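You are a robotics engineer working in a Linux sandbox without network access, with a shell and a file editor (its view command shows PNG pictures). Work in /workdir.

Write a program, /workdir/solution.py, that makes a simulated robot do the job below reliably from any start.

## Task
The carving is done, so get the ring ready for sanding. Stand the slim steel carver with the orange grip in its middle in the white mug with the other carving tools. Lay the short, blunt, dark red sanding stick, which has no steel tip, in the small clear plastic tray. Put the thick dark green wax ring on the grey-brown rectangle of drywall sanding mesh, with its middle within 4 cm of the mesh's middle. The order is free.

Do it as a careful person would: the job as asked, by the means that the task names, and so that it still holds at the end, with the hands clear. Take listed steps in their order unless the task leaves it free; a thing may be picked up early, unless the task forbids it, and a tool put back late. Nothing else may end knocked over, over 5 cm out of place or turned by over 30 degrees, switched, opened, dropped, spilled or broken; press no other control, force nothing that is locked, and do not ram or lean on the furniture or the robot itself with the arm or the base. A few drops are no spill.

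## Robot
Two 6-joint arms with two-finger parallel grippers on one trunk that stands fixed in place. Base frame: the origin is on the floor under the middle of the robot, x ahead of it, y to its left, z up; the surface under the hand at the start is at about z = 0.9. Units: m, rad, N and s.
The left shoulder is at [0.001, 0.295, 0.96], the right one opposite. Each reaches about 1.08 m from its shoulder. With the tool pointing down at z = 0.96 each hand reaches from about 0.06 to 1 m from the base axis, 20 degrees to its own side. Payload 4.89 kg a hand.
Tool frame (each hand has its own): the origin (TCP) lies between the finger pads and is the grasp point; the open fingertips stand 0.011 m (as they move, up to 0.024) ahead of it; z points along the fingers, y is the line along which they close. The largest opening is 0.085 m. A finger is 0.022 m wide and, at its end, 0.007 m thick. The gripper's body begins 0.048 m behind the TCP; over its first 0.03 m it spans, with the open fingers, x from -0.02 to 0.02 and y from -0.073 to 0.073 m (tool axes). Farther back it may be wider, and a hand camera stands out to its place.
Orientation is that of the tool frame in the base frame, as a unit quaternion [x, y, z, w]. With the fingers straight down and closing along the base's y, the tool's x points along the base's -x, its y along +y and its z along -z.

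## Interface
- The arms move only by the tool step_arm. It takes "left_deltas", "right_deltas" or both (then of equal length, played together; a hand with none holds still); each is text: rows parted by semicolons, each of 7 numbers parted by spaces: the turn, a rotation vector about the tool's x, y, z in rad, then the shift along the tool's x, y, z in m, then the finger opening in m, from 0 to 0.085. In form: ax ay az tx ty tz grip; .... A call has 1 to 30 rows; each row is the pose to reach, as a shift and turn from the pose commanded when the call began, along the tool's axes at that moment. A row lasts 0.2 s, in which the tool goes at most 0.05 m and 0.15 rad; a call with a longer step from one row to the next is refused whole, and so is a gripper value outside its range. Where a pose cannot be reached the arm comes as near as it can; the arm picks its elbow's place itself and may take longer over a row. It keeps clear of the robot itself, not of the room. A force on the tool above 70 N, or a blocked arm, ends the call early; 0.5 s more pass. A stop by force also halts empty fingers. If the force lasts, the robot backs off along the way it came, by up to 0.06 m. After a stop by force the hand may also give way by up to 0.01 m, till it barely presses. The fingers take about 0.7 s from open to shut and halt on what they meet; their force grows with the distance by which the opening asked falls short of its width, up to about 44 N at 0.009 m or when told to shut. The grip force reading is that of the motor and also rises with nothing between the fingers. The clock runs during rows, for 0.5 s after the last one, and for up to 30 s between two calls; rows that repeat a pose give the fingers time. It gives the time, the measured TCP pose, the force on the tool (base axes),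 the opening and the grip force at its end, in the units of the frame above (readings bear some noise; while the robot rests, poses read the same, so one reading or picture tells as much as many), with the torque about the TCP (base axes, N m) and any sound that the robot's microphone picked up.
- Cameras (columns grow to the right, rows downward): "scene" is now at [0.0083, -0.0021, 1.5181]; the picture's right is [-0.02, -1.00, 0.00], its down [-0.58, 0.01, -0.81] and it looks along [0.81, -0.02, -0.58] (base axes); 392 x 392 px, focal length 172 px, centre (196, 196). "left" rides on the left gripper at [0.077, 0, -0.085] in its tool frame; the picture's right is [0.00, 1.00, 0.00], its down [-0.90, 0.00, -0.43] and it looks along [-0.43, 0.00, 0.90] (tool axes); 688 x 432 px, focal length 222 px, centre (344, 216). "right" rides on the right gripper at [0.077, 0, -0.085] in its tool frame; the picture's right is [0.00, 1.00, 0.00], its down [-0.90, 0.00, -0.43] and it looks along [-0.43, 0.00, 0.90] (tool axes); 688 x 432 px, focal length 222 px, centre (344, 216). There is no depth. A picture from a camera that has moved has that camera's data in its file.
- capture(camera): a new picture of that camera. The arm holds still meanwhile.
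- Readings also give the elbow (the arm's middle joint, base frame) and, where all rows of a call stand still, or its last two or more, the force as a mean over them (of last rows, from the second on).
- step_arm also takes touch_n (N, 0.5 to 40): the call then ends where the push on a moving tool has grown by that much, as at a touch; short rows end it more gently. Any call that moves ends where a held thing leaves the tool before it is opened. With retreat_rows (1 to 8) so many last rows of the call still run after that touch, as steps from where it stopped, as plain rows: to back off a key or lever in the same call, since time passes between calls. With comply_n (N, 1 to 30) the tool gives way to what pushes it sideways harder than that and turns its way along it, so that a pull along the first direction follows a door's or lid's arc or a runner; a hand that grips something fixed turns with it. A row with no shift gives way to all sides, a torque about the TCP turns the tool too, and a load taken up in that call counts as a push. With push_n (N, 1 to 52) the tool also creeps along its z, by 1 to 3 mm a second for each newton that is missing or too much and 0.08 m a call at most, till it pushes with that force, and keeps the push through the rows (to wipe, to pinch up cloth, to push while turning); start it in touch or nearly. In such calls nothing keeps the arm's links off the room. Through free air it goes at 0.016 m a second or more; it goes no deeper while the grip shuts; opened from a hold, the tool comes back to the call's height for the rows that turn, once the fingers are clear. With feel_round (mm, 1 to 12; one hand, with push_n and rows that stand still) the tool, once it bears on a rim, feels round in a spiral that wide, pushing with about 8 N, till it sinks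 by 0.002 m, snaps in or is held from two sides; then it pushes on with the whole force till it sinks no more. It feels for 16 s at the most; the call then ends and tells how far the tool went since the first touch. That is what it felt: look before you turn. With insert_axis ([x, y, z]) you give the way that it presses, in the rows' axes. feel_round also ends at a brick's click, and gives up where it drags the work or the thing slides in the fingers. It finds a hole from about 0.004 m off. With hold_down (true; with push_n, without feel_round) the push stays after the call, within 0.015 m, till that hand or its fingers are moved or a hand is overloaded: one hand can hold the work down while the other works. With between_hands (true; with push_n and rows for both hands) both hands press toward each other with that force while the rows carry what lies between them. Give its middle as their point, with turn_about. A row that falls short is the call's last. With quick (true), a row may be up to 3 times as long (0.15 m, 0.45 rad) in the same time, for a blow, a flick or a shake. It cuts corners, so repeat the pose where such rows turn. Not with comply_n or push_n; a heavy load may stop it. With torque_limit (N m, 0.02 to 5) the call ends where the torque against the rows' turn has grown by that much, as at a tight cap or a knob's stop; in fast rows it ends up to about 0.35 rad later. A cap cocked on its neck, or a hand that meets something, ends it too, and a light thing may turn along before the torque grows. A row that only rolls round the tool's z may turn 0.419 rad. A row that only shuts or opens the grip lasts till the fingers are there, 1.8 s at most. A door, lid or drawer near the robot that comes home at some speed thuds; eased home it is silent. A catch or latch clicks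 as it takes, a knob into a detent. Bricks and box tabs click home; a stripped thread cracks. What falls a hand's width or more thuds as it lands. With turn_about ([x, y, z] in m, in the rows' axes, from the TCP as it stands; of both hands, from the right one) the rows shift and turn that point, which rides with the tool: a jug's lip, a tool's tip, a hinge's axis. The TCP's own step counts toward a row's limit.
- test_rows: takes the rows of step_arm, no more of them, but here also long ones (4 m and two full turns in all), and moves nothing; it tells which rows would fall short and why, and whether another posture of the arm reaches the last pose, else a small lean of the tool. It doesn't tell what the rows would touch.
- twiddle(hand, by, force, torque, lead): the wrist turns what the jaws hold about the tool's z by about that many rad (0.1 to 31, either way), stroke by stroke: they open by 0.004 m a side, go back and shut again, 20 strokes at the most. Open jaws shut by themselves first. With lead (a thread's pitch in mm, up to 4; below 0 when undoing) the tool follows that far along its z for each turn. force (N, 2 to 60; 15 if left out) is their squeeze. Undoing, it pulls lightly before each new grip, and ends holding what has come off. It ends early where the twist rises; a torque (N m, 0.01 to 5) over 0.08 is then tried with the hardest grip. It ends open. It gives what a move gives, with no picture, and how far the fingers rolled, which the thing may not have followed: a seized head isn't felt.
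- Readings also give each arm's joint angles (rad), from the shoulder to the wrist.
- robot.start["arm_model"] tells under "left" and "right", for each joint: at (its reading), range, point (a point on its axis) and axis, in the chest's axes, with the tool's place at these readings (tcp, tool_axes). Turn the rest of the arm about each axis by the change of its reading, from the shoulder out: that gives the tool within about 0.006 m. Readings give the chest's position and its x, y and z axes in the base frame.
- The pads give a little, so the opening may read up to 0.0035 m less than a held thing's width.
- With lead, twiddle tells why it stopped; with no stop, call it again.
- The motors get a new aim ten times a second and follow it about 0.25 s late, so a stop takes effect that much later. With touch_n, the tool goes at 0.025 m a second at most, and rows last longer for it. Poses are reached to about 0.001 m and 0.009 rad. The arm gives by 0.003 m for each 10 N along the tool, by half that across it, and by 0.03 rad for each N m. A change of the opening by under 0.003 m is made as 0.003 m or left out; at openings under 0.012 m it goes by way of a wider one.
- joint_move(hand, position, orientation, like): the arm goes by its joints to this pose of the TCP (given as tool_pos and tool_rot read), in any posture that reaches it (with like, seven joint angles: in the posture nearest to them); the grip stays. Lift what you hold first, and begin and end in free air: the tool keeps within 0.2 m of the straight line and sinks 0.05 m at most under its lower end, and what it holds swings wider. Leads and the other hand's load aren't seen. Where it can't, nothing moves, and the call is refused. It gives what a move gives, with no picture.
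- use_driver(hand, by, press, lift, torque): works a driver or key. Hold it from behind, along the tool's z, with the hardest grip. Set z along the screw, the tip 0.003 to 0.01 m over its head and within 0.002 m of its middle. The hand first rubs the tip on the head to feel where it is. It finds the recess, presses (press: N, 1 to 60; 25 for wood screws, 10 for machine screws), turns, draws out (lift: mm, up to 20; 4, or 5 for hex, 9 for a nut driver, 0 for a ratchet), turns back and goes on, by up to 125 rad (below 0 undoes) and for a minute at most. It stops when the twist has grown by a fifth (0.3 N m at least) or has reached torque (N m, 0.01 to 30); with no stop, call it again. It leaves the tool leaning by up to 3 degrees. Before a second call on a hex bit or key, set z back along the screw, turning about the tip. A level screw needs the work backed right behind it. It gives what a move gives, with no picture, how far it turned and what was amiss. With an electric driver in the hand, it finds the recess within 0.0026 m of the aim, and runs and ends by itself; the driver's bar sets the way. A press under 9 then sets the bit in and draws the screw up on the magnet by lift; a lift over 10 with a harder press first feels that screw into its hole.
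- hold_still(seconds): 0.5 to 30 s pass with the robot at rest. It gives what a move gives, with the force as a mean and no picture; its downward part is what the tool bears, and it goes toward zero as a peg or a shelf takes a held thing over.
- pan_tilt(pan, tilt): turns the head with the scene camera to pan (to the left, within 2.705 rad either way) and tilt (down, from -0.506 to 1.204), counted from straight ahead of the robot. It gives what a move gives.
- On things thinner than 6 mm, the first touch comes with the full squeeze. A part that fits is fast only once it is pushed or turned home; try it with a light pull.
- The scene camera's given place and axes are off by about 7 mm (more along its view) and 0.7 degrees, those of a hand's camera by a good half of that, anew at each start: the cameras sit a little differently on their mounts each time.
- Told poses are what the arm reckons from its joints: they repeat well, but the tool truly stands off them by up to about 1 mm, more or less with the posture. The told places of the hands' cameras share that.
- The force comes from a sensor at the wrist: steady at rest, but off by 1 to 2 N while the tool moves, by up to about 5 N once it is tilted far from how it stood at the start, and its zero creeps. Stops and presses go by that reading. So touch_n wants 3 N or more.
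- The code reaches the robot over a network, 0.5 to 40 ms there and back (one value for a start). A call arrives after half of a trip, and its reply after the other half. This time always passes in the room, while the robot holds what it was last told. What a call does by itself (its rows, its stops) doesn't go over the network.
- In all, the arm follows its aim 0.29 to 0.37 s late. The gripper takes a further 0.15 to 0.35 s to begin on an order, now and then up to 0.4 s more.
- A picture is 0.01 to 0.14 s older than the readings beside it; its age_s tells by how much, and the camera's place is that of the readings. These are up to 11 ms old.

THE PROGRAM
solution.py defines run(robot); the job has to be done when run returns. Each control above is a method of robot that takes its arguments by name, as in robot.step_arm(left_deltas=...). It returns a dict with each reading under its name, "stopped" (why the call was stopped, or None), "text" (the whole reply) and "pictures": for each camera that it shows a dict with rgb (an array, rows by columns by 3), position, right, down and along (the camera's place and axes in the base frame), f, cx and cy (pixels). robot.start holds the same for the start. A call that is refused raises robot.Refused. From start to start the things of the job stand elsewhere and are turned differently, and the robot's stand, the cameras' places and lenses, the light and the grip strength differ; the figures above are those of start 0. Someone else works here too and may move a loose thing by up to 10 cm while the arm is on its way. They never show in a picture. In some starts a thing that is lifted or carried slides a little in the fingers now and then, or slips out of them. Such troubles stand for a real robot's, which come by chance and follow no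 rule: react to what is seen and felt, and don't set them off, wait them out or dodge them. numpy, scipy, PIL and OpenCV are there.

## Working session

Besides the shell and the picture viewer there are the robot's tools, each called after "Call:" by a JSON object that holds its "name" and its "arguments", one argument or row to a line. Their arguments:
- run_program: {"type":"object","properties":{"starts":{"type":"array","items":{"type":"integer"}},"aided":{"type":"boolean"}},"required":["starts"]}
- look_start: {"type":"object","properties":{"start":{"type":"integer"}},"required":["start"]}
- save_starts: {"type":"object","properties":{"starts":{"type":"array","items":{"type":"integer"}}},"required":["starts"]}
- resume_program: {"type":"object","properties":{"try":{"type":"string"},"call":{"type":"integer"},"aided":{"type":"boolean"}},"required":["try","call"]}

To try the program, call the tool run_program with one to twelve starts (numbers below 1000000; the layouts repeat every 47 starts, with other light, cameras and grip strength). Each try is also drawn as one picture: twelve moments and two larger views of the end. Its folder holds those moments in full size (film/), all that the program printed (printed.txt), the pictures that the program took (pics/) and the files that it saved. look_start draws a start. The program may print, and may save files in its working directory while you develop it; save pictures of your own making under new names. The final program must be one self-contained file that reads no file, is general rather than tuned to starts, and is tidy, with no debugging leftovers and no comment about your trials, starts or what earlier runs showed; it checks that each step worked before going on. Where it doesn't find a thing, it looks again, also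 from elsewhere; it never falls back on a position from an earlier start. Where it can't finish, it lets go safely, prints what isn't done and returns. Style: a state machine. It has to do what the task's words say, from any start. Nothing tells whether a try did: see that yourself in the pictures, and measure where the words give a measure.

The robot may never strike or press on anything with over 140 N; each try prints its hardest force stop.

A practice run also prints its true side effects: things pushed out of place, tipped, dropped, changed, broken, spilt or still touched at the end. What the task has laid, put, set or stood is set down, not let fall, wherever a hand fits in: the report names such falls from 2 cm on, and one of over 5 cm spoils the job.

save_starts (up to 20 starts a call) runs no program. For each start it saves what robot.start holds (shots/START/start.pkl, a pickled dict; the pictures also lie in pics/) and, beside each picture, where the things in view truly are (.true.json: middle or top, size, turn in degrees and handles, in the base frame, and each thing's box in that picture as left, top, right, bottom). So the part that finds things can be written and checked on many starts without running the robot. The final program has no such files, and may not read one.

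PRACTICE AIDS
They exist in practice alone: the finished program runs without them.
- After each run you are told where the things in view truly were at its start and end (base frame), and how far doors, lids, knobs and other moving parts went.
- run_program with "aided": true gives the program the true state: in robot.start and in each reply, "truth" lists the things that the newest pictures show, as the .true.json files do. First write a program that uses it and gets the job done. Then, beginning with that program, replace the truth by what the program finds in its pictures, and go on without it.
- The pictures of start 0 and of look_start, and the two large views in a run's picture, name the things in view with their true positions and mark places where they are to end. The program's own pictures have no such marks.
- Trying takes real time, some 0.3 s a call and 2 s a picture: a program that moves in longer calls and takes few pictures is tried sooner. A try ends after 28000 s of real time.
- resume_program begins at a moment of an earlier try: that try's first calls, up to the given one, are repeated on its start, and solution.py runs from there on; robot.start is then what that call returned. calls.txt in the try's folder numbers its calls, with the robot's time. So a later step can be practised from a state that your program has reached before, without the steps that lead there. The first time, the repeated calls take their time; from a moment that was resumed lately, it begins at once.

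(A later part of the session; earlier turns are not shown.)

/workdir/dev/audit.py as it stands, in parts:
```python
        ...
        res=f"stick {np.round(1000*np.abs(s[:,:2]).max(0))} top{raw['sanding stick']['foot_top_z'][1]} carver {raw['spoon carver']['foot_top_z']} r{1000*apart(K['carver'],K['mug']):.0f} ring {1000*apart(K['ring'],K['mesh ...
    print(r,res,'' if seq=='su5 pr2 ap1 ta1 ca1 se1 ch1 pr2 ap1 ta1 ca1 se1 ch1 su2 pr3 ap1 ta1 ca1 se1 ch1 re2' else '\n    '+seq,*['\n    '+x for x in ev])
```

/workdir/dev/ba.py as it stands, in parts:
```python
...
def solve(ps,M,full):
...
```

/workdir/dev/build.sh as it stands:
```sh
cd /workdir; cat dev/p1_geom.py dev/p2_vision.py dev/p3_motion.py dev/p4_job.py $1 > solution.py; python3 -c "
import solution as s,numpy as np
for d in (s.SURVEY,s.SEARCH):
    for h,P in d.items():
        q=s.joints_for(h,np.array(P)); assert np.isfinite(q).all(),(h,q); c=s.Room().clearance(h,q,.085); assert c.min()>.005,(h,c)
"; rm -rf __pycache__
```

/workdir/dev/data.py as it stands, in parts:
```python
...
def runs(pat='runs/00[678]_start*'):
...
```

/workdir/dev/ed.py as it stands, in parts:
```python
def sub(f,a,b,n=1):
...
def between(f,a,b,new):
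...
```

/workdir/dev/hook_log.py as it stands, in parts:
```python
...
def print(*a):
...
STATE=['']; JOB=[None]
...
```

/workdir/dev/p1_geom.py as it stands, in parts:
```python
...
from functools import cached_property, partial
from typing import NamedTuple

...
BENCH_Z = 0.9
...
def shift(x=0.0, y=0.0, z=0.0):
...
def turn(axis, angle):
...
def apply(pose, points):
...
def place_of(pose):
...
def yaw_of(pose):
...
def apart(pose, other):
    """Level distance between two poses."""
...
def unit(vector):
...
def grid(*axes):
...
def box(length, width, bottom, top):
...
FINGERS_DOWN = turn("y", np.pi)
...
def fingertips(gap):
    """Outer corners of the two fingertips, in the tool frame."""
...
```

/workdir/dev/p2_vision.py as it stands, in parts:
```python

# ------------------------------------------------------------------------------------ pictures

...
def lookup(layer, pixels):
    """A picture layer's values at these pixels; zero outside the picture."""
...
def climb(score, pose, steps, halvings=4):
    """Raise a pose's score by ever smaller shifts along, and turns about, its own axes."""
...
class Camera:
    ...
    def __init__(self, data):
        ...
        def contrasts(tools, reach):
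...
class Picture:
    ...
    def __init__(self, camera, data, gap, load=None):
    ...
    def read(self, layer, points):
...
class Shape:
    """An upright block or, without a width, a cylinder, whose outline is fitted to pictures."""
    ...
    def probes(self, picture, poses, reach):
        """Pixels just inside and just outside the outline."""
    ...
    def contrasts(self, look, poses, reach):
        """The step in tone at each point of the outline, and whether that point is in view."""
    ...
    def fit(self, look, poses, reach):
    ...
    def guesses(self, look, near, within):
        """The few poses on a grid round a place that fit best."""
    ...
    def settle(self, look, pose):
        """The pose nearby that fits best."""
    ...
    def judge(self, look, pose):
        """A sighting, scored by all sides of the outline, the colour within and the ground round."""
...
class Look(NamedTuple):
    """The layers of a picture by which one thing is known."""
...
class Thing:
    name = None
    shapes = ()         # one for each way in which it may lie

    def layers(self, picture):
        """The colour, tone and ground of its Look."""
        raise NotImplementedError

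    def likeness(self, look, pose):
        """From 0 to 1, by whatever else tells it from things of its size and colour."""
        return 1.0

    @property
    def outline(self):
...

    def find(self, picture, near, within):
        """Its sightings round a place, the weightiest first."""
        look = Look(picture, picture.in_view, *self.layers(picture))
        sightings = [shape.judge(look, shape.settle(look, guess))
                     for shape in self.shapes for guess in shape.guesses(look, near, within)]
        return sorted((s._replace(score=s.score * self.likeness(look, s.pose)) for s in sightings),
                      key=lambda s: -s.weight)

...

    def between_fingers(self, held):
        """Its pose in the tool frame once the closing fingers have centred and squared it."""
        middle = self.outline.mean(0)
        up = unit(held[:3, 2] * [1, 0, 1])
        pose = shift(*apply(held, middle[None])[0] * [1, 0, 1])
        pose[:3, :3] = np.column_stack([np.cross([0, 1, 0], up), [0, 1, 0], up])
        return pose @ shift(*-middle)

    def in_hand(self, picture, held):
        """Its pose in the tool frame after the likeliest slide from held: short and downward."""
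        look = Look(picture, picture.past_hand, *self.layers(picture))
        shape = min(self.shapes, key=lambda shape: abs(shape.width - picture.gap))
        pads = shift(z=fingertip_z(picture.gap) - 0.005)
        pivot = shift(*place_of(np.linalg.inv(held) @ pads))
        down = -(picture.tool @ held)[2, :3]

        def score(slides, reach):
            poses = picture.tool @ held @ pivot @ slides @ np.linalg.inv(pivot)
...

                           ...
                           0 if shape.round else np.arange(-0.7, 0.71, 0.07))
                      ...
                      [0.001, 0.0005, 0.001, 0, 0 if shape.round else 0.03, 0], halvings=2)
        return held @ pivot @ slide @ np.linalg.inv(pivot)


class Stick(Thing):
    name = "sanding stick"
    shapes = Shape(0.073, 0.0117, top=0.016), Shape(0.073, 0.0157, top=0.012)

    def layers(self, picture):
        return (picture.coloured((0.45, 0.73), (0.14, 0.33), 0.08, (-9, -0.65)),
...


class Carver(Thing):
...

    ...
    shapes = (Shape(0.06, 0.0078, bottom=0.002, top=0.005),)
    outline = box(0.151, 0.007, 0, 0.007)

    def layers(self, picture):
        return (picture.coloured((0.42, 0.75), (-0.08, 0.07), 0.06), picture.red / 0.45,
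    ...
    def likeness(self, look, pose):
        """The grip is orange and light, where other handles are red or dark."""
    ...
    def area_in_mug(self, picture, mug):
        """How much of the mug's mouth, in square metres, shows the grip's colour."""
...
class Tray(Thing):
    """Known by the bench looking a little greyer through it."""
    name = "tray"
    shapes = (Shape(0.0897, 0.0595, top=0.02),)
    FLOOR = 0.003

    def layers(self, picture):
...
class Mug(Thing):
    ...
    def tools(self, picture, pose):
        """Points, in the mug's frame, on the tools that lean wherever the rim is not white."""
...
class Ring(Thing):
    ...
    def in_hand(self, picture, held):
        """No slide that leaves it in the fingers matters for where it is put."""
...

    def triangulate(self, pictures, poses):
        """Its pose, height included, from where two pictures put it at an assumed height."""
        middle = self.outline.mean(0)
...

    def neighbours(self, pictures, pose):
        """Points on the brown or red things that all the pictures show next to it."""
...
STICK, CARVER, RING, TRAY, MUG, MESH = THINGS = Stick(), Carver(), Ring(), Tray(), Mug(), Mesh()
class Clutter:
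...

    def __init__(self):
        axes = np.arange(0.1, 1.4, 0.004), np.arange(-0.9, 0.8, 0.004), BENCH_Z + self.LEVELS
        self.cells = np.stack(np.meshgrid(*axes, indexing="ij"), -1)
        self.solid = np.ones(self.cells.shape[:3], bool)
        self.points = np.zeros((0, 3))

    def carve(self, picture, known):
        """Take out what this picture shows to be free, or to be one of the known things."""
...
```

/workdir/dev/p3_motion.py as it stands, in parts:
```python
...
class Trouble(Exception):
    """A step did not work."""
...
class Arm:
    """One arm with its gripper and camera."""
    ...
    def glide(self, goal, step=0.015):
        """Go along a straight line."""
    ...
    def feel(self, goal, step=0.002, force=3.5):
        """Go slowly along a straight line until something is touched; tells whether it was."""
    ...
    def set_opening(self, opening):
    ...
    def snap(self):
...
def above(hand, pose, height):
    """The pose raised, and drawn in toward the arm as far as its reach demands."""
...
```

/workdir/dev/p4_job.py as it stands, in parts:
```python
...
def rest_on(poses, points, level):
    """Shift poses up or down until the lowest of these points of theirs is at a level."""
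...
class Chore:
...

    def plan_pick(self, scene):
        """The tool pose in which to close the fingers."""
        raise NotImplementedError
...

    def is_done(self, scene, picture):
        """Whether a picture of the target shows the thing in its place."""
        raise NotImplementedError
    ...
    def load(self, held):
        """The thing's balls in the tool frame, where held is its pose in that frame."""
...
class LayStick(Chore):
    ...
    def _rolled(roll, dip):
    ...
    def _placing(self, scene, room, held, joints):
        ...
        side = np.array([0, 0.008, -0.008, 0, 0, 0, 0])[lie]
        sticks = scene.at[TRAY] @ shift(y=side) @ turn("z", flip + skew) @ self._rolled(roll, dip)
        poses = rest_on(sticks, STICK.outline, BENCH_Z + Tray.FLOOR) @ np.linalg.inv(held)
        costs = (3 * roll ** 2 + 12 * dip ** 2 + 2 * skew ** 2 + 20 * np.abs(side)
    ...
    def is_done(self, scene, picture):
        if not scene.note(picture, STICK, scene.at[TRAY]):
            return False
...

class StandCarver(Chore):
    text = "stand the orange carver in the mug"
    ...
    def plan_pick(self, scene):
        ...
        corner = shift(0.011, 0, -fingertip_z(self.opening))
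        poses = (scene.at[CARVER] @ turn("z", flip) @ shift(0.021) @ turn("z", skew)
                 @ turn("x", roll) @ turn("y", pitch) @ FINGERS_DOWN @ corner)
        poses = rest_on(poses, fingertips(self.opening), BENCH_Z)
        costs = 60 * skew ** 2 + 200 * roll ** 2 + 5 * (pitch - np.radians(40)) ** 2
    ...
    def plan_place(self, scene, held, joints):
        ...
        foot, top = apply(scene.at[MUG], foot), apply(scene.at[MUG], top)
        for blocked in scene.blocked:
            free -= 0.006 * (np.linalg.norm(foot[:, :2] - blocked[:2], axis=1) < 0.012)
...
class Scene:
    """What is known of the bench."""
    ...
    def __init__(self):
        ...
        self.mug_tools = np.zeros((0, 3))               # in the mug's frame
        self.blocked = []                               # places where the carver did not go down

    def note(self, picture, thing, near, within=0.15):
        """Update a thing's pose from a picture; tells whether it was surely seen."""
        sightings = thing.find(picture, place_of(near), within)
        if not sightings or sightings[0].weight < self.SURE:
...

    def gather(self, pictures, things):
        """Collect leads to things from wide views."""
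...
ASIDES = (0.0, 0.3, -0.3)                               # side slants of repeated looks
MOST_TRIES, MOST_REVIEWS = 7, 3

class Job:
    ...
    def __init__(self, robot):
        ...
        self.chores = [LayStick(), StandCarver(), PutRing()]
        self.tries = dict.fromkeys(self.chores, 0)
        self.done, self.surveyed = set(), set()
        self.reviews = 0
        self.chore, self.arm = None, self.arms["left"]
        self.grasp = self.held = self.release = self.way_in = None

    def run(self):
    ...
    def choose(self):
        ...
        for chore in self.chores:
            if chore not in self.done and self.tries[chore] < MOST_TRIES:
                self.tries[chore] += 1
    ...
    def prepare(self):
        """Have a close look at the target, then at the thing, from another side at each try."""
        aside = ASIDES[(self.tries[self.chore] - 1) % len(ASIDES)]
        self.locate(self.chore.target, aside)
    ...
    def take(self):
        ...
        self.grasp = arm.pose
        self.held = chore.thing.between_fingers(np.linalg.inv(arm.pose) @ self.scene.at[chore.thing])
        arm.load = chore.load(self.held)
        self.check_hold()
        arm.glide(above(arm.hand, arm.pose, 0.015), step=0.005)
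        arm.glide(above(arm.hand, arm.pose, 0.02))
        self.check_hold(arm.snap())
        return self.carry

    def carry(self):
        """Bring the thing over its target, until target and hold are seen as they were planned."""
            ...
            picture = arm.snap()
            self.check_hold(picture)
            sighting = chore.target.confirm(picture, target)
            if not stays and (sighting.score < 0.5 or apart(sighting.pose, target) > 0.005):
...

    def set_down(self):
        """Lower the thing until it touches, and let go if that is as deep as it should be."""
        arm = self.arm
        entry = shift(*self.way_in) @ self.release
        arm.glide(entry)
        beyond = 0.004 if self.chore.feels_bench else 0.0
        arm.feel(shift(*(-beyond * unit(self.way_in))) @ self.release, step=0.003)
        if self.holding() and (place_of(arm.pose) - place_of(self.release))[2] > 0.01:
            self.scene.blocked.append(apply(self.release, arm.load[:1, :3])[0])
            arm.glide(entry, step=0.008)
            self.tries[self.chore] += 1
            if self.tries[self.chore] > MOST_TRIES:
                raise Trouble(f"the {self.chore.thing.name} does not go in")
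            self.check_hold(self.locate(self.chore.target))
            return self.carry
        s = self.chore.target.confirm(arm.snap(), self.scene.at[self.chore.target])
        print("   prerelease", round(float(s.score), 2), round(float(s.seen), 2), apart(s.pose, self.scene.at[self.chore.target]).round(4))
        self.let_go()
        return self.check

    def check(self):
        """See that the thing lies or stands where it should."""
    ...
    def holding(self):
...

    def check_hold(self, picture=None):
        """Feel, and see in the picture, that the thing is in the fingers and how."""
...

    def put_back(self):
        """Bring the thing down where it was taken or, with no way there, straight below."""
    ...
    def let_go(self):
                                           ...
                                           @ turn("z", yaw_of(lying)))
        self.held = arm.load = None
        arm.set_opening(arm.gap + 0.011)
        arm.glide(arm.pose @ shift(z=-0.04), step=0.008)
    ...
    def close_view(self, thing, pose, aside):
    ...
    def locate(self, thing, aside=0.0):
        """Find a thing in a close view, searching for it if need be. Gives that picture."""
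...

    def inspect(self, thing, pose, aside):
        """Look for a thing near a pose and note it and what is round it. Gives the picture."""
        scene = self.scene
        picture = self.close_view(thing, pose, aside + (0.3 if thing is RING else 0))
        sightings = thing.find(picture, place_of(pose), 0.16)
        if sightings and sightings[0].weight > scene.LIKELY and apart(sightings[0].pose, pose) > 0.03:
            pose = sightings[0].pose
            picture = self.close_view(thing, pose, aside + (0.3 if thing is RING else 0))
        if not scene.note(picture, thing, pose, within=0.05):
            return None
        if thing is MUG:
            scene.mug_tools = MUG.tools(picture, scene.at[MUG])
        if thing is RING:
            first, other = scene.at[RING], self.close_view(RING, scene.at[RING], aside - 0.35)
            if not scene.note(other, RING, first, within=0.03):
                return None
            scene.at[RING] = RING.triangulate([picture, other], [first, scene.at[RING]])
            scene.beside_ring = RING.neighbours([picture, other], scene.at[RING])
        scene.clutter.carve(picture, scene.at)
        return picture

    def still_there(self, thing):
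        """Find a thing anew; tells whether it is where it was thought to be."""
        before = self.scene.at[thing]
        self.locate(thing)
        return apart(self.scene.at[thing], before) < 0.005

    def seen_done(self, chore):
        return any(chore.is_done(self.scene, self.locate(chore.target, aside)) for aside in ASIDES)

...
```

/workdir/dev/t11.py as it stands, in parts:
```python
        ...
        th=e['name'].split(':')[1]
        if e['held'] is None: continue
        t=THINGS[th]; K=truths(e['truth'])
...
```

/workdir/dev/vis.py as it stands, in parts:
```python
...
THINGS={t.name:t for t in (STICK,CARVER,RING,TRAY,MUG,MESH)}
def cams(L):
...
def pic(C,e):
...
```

View /workdir/dev/a.png

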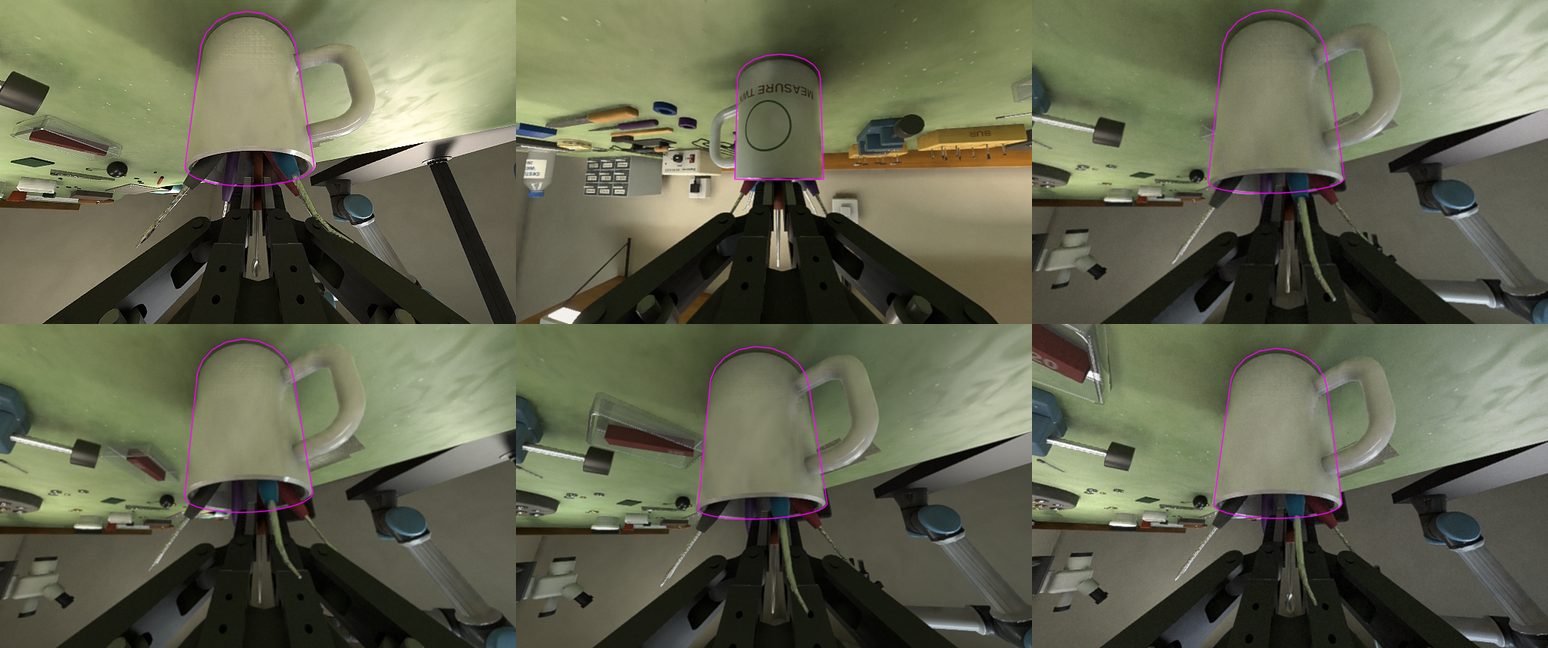

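```bash
cd /workdir/dev; export OMP_NUM_THREADS=1; cat > t16.py <<'E'
from vis import *
for r,L in runs('runs/010*'):
    C=cams(L); o=[]
    for k,e in enumerate(L):
        if e['name'].startswith('set_down') and L[k+1]['name'].startswith('check'):
            t={'sa':TRAY,'ca':MUG,'ri':MESH}[e['name'][9:11]]
            p=pic(C,e); look=Look(p,p.in_view,*t.layers(p)); sh=t.shapes[0]
            def f(T):
                T=sh.settle(look,T); st,seen=sh.contrasts(look,T,3); return float((st*seen).sum()/seen.sum())
            o.append(f"{t.name} {f(e['at'][t.name]):.2f} off "+' '.join(f"{f(shift(*d)@e['at'][t.name]):.2f}" for d in [(.04,0),(0,.04),(-.04,0),(0,-.04)]))
        if k:
            for n,T in e['at'].items():
                if n in L[k-1]['at'] and apart(T,L[k-1]['at'][n])>.012 and not e['name'].startswith('check'): o.append(f'JUMP {n}@{k}')
    print(r,*o,sep=' | ')
E
python3 t16.py
```

```text
010_start101 | tray 0.76 off 0.76 0.06 0.07 0.22 | mug 0.41 off 0.08 0.08 0.05 -0.05 | mesh 0.86 off 0.04 0.86 0.08 0.12
010_start102 | tray 0.95 off 0.11 0.06 0.07 0.11 | mug 0.30 off -0.06 -0.03 -0.02 0.07 | mesh 0.78 off 0.12 0.14 0.02 0.39
010_start103 | tray 0.73 off -0.05 0.18 0.02 0.26 | mug 0.37 off 0.01 0.17 0.03 0.10 | mesh 0.85 off 0.38 0.85 0.07 0.85
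010_start104 | tray 0.72 off 0.27 0.39 0.36 0.25 | mug 0.42 off -0.01 0.19 0.09 0.16 | mesh 0.83 off 0.83 0.83 0.06 0.14
010_start105 | tray 0.81 off 0.07 0.08 0.10 0.04 | mug 0.48 off 0.05 0.22 0.03 0.08 | mesh 0.87 off 0.87 0.02 0.06 0.13
010_start106 | tray 0.81 off 0.11 0.06 0.08 0.16 | mug 0.45 off 0.13 0.18 0.15 0.01 | mesh 0.86 off 0.86 0.86 0.05 0.86
010_start107 | tray 0.90 off 0.43 0.42 0.16 0.04 | mug 0.32 off 0.17 0.07 0.17 0.21 | mesh 0.78 off 0.42 0.06 0.16 0.11
010_start108 | tray 0.73 off 0.11 0.07 0.06 0.06 | mug 0.61 off 0.28 0.06 0.12 0.42 | mesh 0.82 off 0.82 0.15 0.06 0.07
```

```bash
cd /workdir/dev; export OMP_NUM_THREADS=1; python3 - <<'E'
from ed import *
V='p2_vision.py'; J='p4_job.py'
between(V,'    def find(self, picture, near, within):','    def between_fingers','''    def look(self, picture):
        return Look(picture, picture.in_view, *self.layers(picture))

    def find(self, picture, near, within):
        """Its sightings round a place, the weightiest first."""
        look = self.look(picture)
        sightings = [shape.judge(look, shape.settle(look, guess))
                     for shape in self.shapes for guess in shape.guesses(look, near, within)]
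        return sorted((s._replace(score=s.score * self.likeness(look, s.pose)) for s in sightings),
                      key=lambda s: -s.weight)

    def confirm(self, picture, pose):
        """Its sighting at about this pose, where the hand may hide much of it."""
        look = self.look(picture)
        return max((shape.judge(look, shape.settle(look, pose)) for shape in self.shapes),
                   key=lambda s: s.score)

    def shows_at(self, picture, pose):
        """Whether its outline is at this pose, in a picture from too near to go by its colour."""
        steps, seen = self.shapes[0].contrasts(self.look(picture), pose, 7)
        return (steps * seen).sum() > 0.2 * seen.sum()

    def triangulate(self, pictures, poses):
        """Its pose, with height and slope, from where two pictures put it if it lay level."""
        middle = self.outline.mean(0)
        eyes = np.array([place_of(picture.pose) for picture in pictures])
        rays = unit(place_of(np.array(poses)) + middle - eyes)
        across = np.eye(3) - rays[:, :, None] * rays[:, None]
        hold = 0.01 * np.eye(3)
        point = np.linalg.solve(across.sum(0) + hold, np.einsum("nij,nj->i", across, eyes)
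                                + hold @ (place_of(poses[0]) + middle))
        level = shift(*(point - middle)) @ turn("z", yaw_of(poses[0]))
        if self.shapes[0].round:
            return level
        looks = [self.look(picture) for picture in pictures]

        def score(poses, reach):
            fits = [sum(shape.fit(look, poses, reach) for look in looks) for shape in self.shapes]
            return np.max(fits, 0) - 0.3 * np.abs(poses[:, 2, 0])

        rough = climb(partial(score, reach=3), level, [0.002, 0.002, 0.004, 0, 0.16, 0.04], 2)
        return climb(partial(score, reach=1.2), rough, [0.0005, 0.0005, 0.001, 0, 0.04, 0.01], 2)

''')
between(V,'''    def triangulate(self, pictures, poses):
        """Its pose, height included''','    def neighbours','')
between(V,'        def score(slides, reach):','        return held @ pivot @ slide','''        def score(slides):
            poses = picture.tool @ held @ pivot @ slides @ np.linalg.inv(pivot)
            size = np.abs(place_of(slides)).sum(1) + 0.04 * np.abs(slides[:, 0, 2])
            return shape.fit(look, poses, 3) - 14 * size + 7 * place_of(slides) @ down

        x, z, pitch = grid(np.arange(-0.024, 0.025, 0.002), np.arange(-0.012, 0.003, 0.002),
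                           np.arange(-0.7, 0.71, 0.07))
        slides = shift(x, 0, z) @ turn("y", pitch)
        slide = climb(score, slides[score(slides).argmax()], [0.001, 0.0005, 0.001, 0, 0.035, 0], 1)
''')
sub(V,'''    shapes = ()         # one for each way in which it may lie
''','''    shapes = ()         # one for each way in which it may lie
    levels = (0.0,)     # heights over the bench at which it is looked for
''')
sub(V,'''Shape(0.073, 0.0157, top=0.012)
''','''Shape(0.073, 0.0157, top=0.012)
    levels = (0.0, 0.011, 0.022)
''')
sub(V,'''    outline = box(0.151, 0.007, 0, 0.007)
''','''    outline = box(0.151, 0.007, 0, 0.007)
    levels = (0.0, 0.015)
''')
sub(V,'''    shapes = (Shape(0.0897, 0.0595, top=0.02),)
    FLOOR = 0.003
''','''    FLOOR, RIM, INSIDE = 0.003, 0.02, np.array([0.0428, 0.0277])
    shapes = (Shape(0.0897, 0.0595, top=RIM),)
''')
# chores
sub(J,'''    def plan_pick(self, scene):
        """The tool pose in which to close''','''    def __init__(self):
        self.tries = 0
        self.blocked = []   # where the thing, as it is held now, did not go down

    def plan_pick(self, scene):
        """The tool pose in which to close''')
sub(J,'''        sticks = scene.at[TRAY] @ shift(y=side) @ turn("z", flip + skew) @ self._rolled(roll, dip)
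''','''        along = (0, 0.006, -0.006)[len(self.blocked) % 3]
        sticks = (scene.at[TRAY] @ shift(y=side) @ turn("z", flip + skew) @ shift(along)
                  @ self._rolled(roll, dip))
''')
between(J,'''        if not scene.note(picture, STICK, scene.at[TRAY]):''','class StandCarver','''        """It is inside if it lies flat, and no end of it can be resting on the rim."""
        if not scene.note(picture, STICK, scene.at[TRAY]):
            return False
        to_tray = np.linalg.inv(scene.at[TRAY])
        eye = place_of(to_tray @ picture.pose)
        tops = apply(to_tray @ scene.at[STICK], STICK.outline[1::2])
        flat, raised = (np.abs(eye + (tops - eye) * (level + 0.016 - eye[2]) / (tops - eye)[:, 2:])
                        for level in (Tray.FLOOR, Tray.RIM))
        return (flat[:, :2] < Tray.INSIDE + 0.003).all() and (raised[:, :2] < Tray.INSIDE).all()


''')
sub(J,'rest_on(poses, fingertips(self.opening), BENCH_Z)','rest_on(poses, fingertips(self.opening), place_of(grips)[:, 2])')
sub(J,'''        poses = (scene.at[CARVER] @ turn("z", flip) @ shift(0.021) @ turn("z", skew)
                 @ turn("x", roll) @ turn("y", pitch) @ FINGERS_DOWN @ corner)
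''','''        grips = scene.at[CARVER] @ turn("z", flip) @ shift(0.021)
        poses = grips @ turn("z", skew) @ turn("x", roll) @ turn("y", pitch) @ FINGERS_DOWN @ corner
''')
sub(J,'for blocked in scene.blocked:','for blocked in self.blocked:')
sub(J,'''        self.blocked = []                               # places where the carver did not go down
''','')
between(J,'''        sightings = thing.find(picture, place_of(near), within)''','    def gather','''        for level in thing.levels:
            sightings = thing.find(picture, [*place_of(near)[:2], BENCH_Z + level], within)
            if sightings and sightings[0].weight > self.SURE:
                self.at[thing] = sightings[0].pose
                return True
        return False

''')
sub(J,'''        self.tries = dict.fromkeys(self.chores, 0)
''','')
sub(J,'self.tries[self.chore]','self.chore.tries',0)
sub(J,'self.tries[chore]','chore.tries',0)
sub(J,'''        self.grasp = self.held = self.release = self.way_in = None
''','''        self.grasp = self.release = self.way_in = None
        self.gripped = self.held = None     # the thing's pose in the tool frame: at first, and now
''')
between(J,'''        self.held = chore.thing.between_fingers''','    def carry','''        lying = np.linalg.inv(arm.pose) @ self.scene.at[chore.thing]
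        self.gripped = self.held = chore.thing.between_fingers(lying)
        arm.load, chore.blocked = chore.load(self.held), []
        self.check_hold()
        arm.glide(above(arm.hand, arm.pose, 0.015), step=0.005)
        arm.glide(above(arm.hand, arm.pose, 0.02))
        self.check_hold()
        return self.carry

''')
sub(J,'''            self.check_hold(picture)
''','''            self.check_hold()
            self.held = chore.thing.in_hand(picture, self.gripped)
            arm.load = chore.load(self.held)
''')
between(J,'    def set_down(self):','    def check(self):','''    def set_down(self):
        """Lower the thing until it touches; let go if it is deep enough and the target is there."""
        arm, chore = self.arm, self.chore
        entry = shift(*self.way_in) @ self.release
        arm.glide(entry)
        beyond = 0.004 if chore.feels_bench else 0.0
        arm.feel(shift(*(-beyond * unit(self.way_in))) @ self.release, step=0.003)
        self.check_hold()
        if (place_of(arm.pose) - place_of(self.release))[2] > 0.009:
            chore.blocked.append(apply(self.release, arm.load[:1, :3])[0])
        elif chore.tries > 2 or chore.target.shows_at(arm.snap(), self.scene.at[chore.target]):
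            self.let_go()
            return self.check
        arm.glide(entry, step=0.008)
        chore.tries += 1
        if chore.tries > MOST_TRIES or len(chore.blocked) > 3:
            raise Trouble(f"the {chore.thing.name} does not go in")
        self.locate(chore.target)
        return self.carry

''')
between(J,'    def check_hold(self, picture=None):','    def put_back','''    def check_hold(self):
        if not self.holding():
            raise Trouble(f"the {self.chore.thing.name} is not in the fingers")

''')
between(J,'    def inspect(self, thing, pose, aside):','    def still_there','''    def inspect(self, thing, pose, aside):
        """Look for a thing near a pose and note it and what is round it. Gives the picture.

        What may not lie level on the bench top is looked at from two sides.
        """
        scene = self.scene
        twice = thing is RING or thing in self.handled
        picture = self.close_view(thing, pose, aside + 0.3 * twice)
        leads = thing.find(picture, place_of(pose), 0.16)
        if leads and leads[0].weight > scene.LIKELY and apart(leads[0].pose, pose) > 0.03:
            pose = leads[0].pose
            picture = self.close_view(thing, pose, aside + 0.3 * twice)
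        if not scene.note(picture, thing, pose, within=0.06):
            return None
        if twice:
            first, other = scene.at[thing], self.close_view(thing, scene.at[thing], aside - 0.35)
            if not scene.note(other, thing, first, within=0.03):
                return None
            scene.at[thing] = thing.triangulate([picture, other], [first, scene.at[thing]])
        if thing is RING:
            scene.beside_ring = RING.neighbours([picture, other], scene.at[RING])
        if thing is MUG:
            scene.mug_tools = MUG.tools(picture, scene.at[MUG])
        scene.clutter.carve(picture, scene.at)
        return picture

''')
sub(J,'self.done, self.surveyed = set(), set()','self.done, self.surveyed, self.handled = set(), set(), set()')
sub(J,'''        self.held = arm.load = None
''','''        self.handled.add(self.chore.thing)
        self.held = arm.load = None
''')
sub(J,'MOST_TRIES, MOST_REVIEWS = 7, 3','MOST_TRIES, MOST_REVIEWS = 10, 3')
sub('audit.py',"'su5 pr2 ap1 ta1 ca1 se1 ch1 pr2 ap1 ta1 ca1 se1 ch1 su2 pr3 ap1 ta1 ca1 se1 ch1 re2'","'su5 pr2 ap1 ca1 se1 ch1 pr2 ap1 ca1 se1 ch1 su2 pr3 ap1 ca1 se1 ch1 re2'")
E
sh build.sh dev/hook_log.py
sed -i "s/if e\['held'\] is None: continue/if e['held'] is None or th=='ring': continue/" t11.py; python3 t11.py '00[89]*'
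cat > t16.py <<'E'
from vis import *
exec(open('p3_motion.py').read()); exec(open('p4_job.py').read()); TH=THINGS; THINGS=tuple(TH.values())
for r,L in runs('runs/010*'):
    C=cams(L); o=[]
    for k,e in enumerate(L):
        st,th=e['name'].split(':')
        if st=='take': h0=e['held']
        if st in('take','carry') and th!='ring':
            d=np.linalg.inv(h0)@TH[th].in_hand(pic(C,e),h0); m=TH[th].outline.mean(0); c=(apply(d,m[None])[0]-m)*1000
            o.append(f"{th[0]}{c[0]:.0f},{c[2]:.0f},{np.degrees(d[0,2]):.0f}".replace('-0','0'))
        if st=='set_down' and L[k+1]['name'].startswith('check'):
            t={'sa':TRAY,'ca':MUG,'ri':MESH}[th[:2]]; p=pic(C,e)
            o.append(t.name+''.join(str(int(t.shows_at(p,shift(*d)@e['at'][t.name]))) for d in [(0,0),(.04,0),(0,.04),(-.04,0),(0,-.04)]))
        if st=='check' and th[0]=='s':
            S=Scene(); S.at={TH[n]:T for n,T in L[k+1]['at'].items()}; o.append(f'done={LayStick().is_done(S,pic(C,e))}')
    print(r,*o)
r,L=next(runs('runs/010_start107')); C=cams(L); P=[pic(C,L[k]) for k in(17,18)]; S=Scene(); Q=[]
for p in P: print(S.note(p,STICK,L[17]['at']['tray'])); Q.append(S.at[STICK])
print(STICK.triangulate(P,Q)*[1,1,1,1000])
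E
python3 t16.py
```

```text
008_start1 sa 0,1,0 0,1,0 | sa 0,0,0 0,0,0 | ca 2,1,0 2,-2,-1 | ca 3,-1,0 3,-1,0
008_start14 sa 0,0,0 0,0,0 | sa 0,-1,0 0,-3,0 | ca 2,0,0 1,-2,0 | ca 1,0,0 1,-1,0
008_start19 sa 0,1,0 0,1,0 | sa 0,0,0 0,0,0 | ca 1,0,0 1,-3,0 | ca 1,0,0 1,0,0
008_start28 sa 0,0,0 0,-1,0 | sa 0,0,0 0,-2,-1 | ca 1,0,0 1,-3,0 | ca 1,0,0 1,0,0
008_start35 sa 0,0,1 0,0,1 | sa 1,0,1 1,0,1 | ca 2,0,0 2,0,0 | ca 1,0,0 1,0,0
008_start39 sa 0,1,0 0,1,0 | sa 1,0,0 1,-1,0 | ca 0,0,0 0,-2,0 | ca 0,0,0 0,-1,0
008_start43 sa 0,1,0 0,1,0 | sa 1,0,0 2,0,0 | ca 1,0,0 0,-5,-4 | ca 0,1,0 0,1,0
008_start5 sa 0,1,0 0,1,0 | sa 0,1,0 0,1,0 | ca 1,0,0 0,-3,0 | ca 0,1,0 0,0,0
009_start10 sa 0,1,0 0,1,0 | sa -1,0,0 -1,0,0 | ca 0,0,0 0,-5,-2 | ca -1,0,0 -1,-1,0
009_start2 sa 0,0,0 0,0,0 | sa 0,0,0 0,0,0 | ca 2,0,0 1,-6,0 | ca 1,-1,0 1,-1,0
009_start4 sa 1,0,0 1,0,0 | sa -1,-1,0 0,-1,0 | ca 0,0,0 -1,-4,0 | ca 0,1,0 -1,0,0 | ca -1,1,0 -2,0,0
009_start6 sa 0,0,0 0,0,0 | sa 0,2,-2 0,1,-2 | sa 0,3,-2 1,2,-2 | ca 1,0,0 2,-3,-1 | ca 1,-1,0 1,-1,0
009_start7 sa 0,0,0 0,1,0 | sa -1,1,0 -2,1,0 | ca 2,0,0 1,-4,0 | ca 2,0,0 1,-1,0
009_start8 sa 0,0,0 1,-2,0 | sa 0,0,0 0,-2,0 | ca 0,0,0 0,-4,0 | ca 0,0,0 0,-1,0
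010_start101 s0,-1,0 s0,0,0 tray10000 done=True c0,0,0 c0,0,0 mug10000 mesh10000
010_start102 s0,0,0 s0,-1,0 tray10000 done=True c1,0,0 c1,0,0 c1,0,0 c1,0,0 mug10000 mesh10000
010_start103 s0,0,1 s0,0,1 tray10000 done=True c0,0,0 c1,0,0 mug00000 mesh10000
010_start104 s1,-1,2 s1,-1,1 tray10100 done=True c0,0,0 c0,0,0 mug10000 mesh10000
010_start105 s0,-1,0 s0,0,0 tray10000 done=True c0,0,0 c1,0,0 mug10100 mesh10000
010_start106 s0,0,0 s0,0,0 tray10000 done=True c0,0,0 c1,0,0 mug10100 mesh10000
010_start107 s0,2,0 s0,2,0 s0,2,0 s0,0,0 s0,-1,0 s0,-1,0 tray10000 done=False done=False done=True c0,0,0 c0,0,0 mug00000 mesh10000
010_start108 s0,0,0 s0,0,0 tray10000 done=True c-2,0,0 c0,0,0 mug11001 mesh10000
True
True
[[  -0.98   -0.02    0.21  898.9 ]
 [   0.02   -1.     -0.01 -270.45]
 [   0.21   -0.01    0.98  912.7 ]
 [   0.      0.      0.   1000.  ]]
```

```bash
cd /workdir/dev; export OMP_NUM_THREADS=1; cat > t17.py <<'E'
from vis import *
for r,L in runs('runs/010*'):
    C=cams(L); o=[]
    for k,e in enumerate(L):
        if e['name'].startswith('set_down') and L[k+1]['name'].startswith('check'):
            t={'sa':TRAY,'ca':MUG,'ri':MESH}[e['name'][9:11]]
            p=pic(C,e); look=t.look(p); sh=t.shapes[0]
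            def f(T):
                st,seen=sh.contrasts(look,T,8); seen=seen*lookup(look.ground,sh.probes(p,T,8)[1]); return float((st*seen).sum()/(seen.sum()+2))
            o.append(f"{t.name} {f(e['at'][t.name]):.2f} off "+' '.join(f"{f(shift(*d)@e['at'][t.name]):.2f}" for d in [(.04,0),(0,.04),(-.04,0),(0,-.04)]))
    print(r,*o,sep=' | ')
E
python3 t17.py
```

```text
010_start101 | tray 0.61 off -0.11 0.10 -0.07 -0.04 | mug 0.39 off 0.16 0.29 0.21 -0.05 | mesh 0.78 off -0.02 0.03 0.00 0.04
010_start102 | tray 0.62 off 0.02 0.01 -0.09 -0.02 | mug 0.63 off 0.05 -0.07 0.00 0.09 | mesh 0.78 off 0.10 0.03 -0.03 -0.03
010_start103 | tray 0.70 off -0.11 -0.09 0.06 -0.01 | mug 0.08 off -0.00 0.03 0.13 0.03 | mesh 0.79 off -0.03 0.03 0.14 0.07
010_start104 | tray 0.71 off 0.07 0.33 0.05 -0.05 | mug 0.52 off 0.07 0.12 0.10 0.33 | mesh 0.78 off 0.02 -0.01 0.04 0.01
010_start105 | tray 0.66 off -0.11 0.00 -0.09 0.03 | mug 0.42 off 0.04 0.07 0.18 0.00 | mesh 0.79 off -0.06 0.02 0.15 0.05
010_start106 | tray 0.83 off 0.03 -0.06 -0.08 -0.12 | mug 0.50 off 0.12 0.02 0.18 0.04 | mesh 0.79 off -0.02 0.01 0.18 0.06
010_start107 | tray 0.70 off -0.17 0.10 0.05 0.01 | mug 0.12 off 0.01 -0.06 0.20 0.27 | mesh 0.79 off -0.03 0.00 0.12 0.07
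010_start108 | tray 0.71 off 0.05 -0.14 -0.05 -0.20 | mug 0.44 off 0.28 0.17 0.10 0.11 | mesh 0.78 off 0.15 0.15 -0.04 -0.04
```

```bash
cd /workdir/dev; export OMP_NUM_THREADS=1; python3 - <<'E'
from ed import *
V='p2_vision.py'; J='p4_job.py'
between(V,'    def shows_at(','    def triangulate(','')
sub(J,'''        if (place_of(arm.pose) - place_of(self.release))[2] > 0.009:
            chore.blocked.append(apply(self.release, arm.load[:1, :3])[0])
        elif chore.tries > 2 or chore.target.shows_at(arm.snap(), self.scene.at[chore.target]):
            self.let_go()
            return self.check
''','''        if (place_of(arm.pose) - place_of(self.release))[2] < 0.009:
            self.let_go()
            return self.check
        chore.blocked.append(apply(self.release, arm.load[:1, :3])[0])
''')
sub(J,'"""Lower the thing until it touches; let go if it is deep enough and the target is there."""','"""Lower the thing until it touches, and let go if that is as deep as it should be."""')
sub(J,'''    def is_done(self, scene, picture):
        """Whether a picture of the target shows the thing in its place."""''','''    def is_done(self, scene, views):
        """Whether the thing is in its place, by as many pictures of the target as that takes."""''')
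between(J,'''    def is_done(self, scene, picture):
        """It is inside if''','class StandCarver','''    def is_done(self, scene, views):
        """Both its ends have to be inside the tray and down on its floor."""
        seen = list(islice(((picture, scene.at[STICK]) for picture in views
                            if scene.note(picture, STICK, scene.at[TRAY])), 2))
        if len(seen) < 2:
            return False
        scene.at[STICK] = STICK.triangulate(*zip(*seen))
        ends = apply(np.linalg.inv(scene.at[TRAY]) @ scene.at[STICK], STICK.outline[::2])
        return (np.abs(ends) < [0.046, 0.031, 0.013]).all()


''')
sub(J,'''    def is_done(self, scene, picture):
        return CARVER.area_in_mug(picture, scene.at[MUG]) > 12e-6''','''    def is_done(self, scene, views):
        return any(CARVER.area_in_mug(picture, scene.at[MUG]) > 12e-6 for picture in views)''')
between(J,'''    def is_done(self, scene, picture):
        return (scene.note(picture, RING''','# ------','''    def is_done(self, scene, views):
        return (any(scene.note(picture, RING, scene.at[MESH]) for picture in views)
                and apart(scene.at[RING], scene.at[MESH]) < 0.032)


''')
sub(J,'''        return any(chore.is_done(self.scene, self.locate(chore.target, aside)) for aside in ASIDES)''','''        return chore.is_done(self.scene, (self.locate(chore.target, aside) for aside in ASIDES))''')
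sub(V,'''    FLOOR, RIM, INSIDE = 0.003, 0.02, np.array([0.0428, 0.0277])
    shapes = (Shape(0.0897, 0.0595, top=RIM),)
''','''    shapes = (Shape(0.0897, 0.0595, top=0.02),)
    FLOOR = 0.003
''')
sub('p1_geom.py','from typing import','from itertools import islice\nfrom typing import')
sub('audit.py',"'su5 pr2 ap1 ca1 se1 ch1 pr2 ap1 ca1 se1 ch1 su2 pr3 ap1 ca1 se1 ch1 re2'","'su5 pr2 ap1 ca1 ch2 pr2 ap1 ca1 ch1 su2 pr3 ap1 ca1 ch1 re3'")
E
cat > hook_drop.py <<'E'

# practice only: let each thing fall once on its way, to exercise the recovery
import random
DROPPED=set(); _arun=Arm._run
def arun(self,poses):
    job=JOB[0]
    if STATE[0].startswith('carry') and STATE[0] not in DROPPED and len(poses)>1:
        DROPPED.add(STATE[0])
        rnd=random.Random(int(1e7*abs(poses[-1,0,3])))
        n=max(1,int(round(len(poses)*rnd.uniform(*DROP_AT[job.chore.thing.name]))))
        if n<=len(poses):
            _arun(self,poses[:n]); print(f'drop {n}/{len(poses)} at',np.round(place_of(self.pose),3))
            self.set_opening(self.gap+.008); self.set_opening(0)
            raise Trouble('dropped')
    return _arun(self,poses)
Arm._run=arun
DROP_AT={'sanding stick':(.3,1),'carver':(0,.7),'ring':(.45,1)}
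E
sh build.sh "dev/hook_log.py dev/hook_drop.py"
```

```text
(no output)
```

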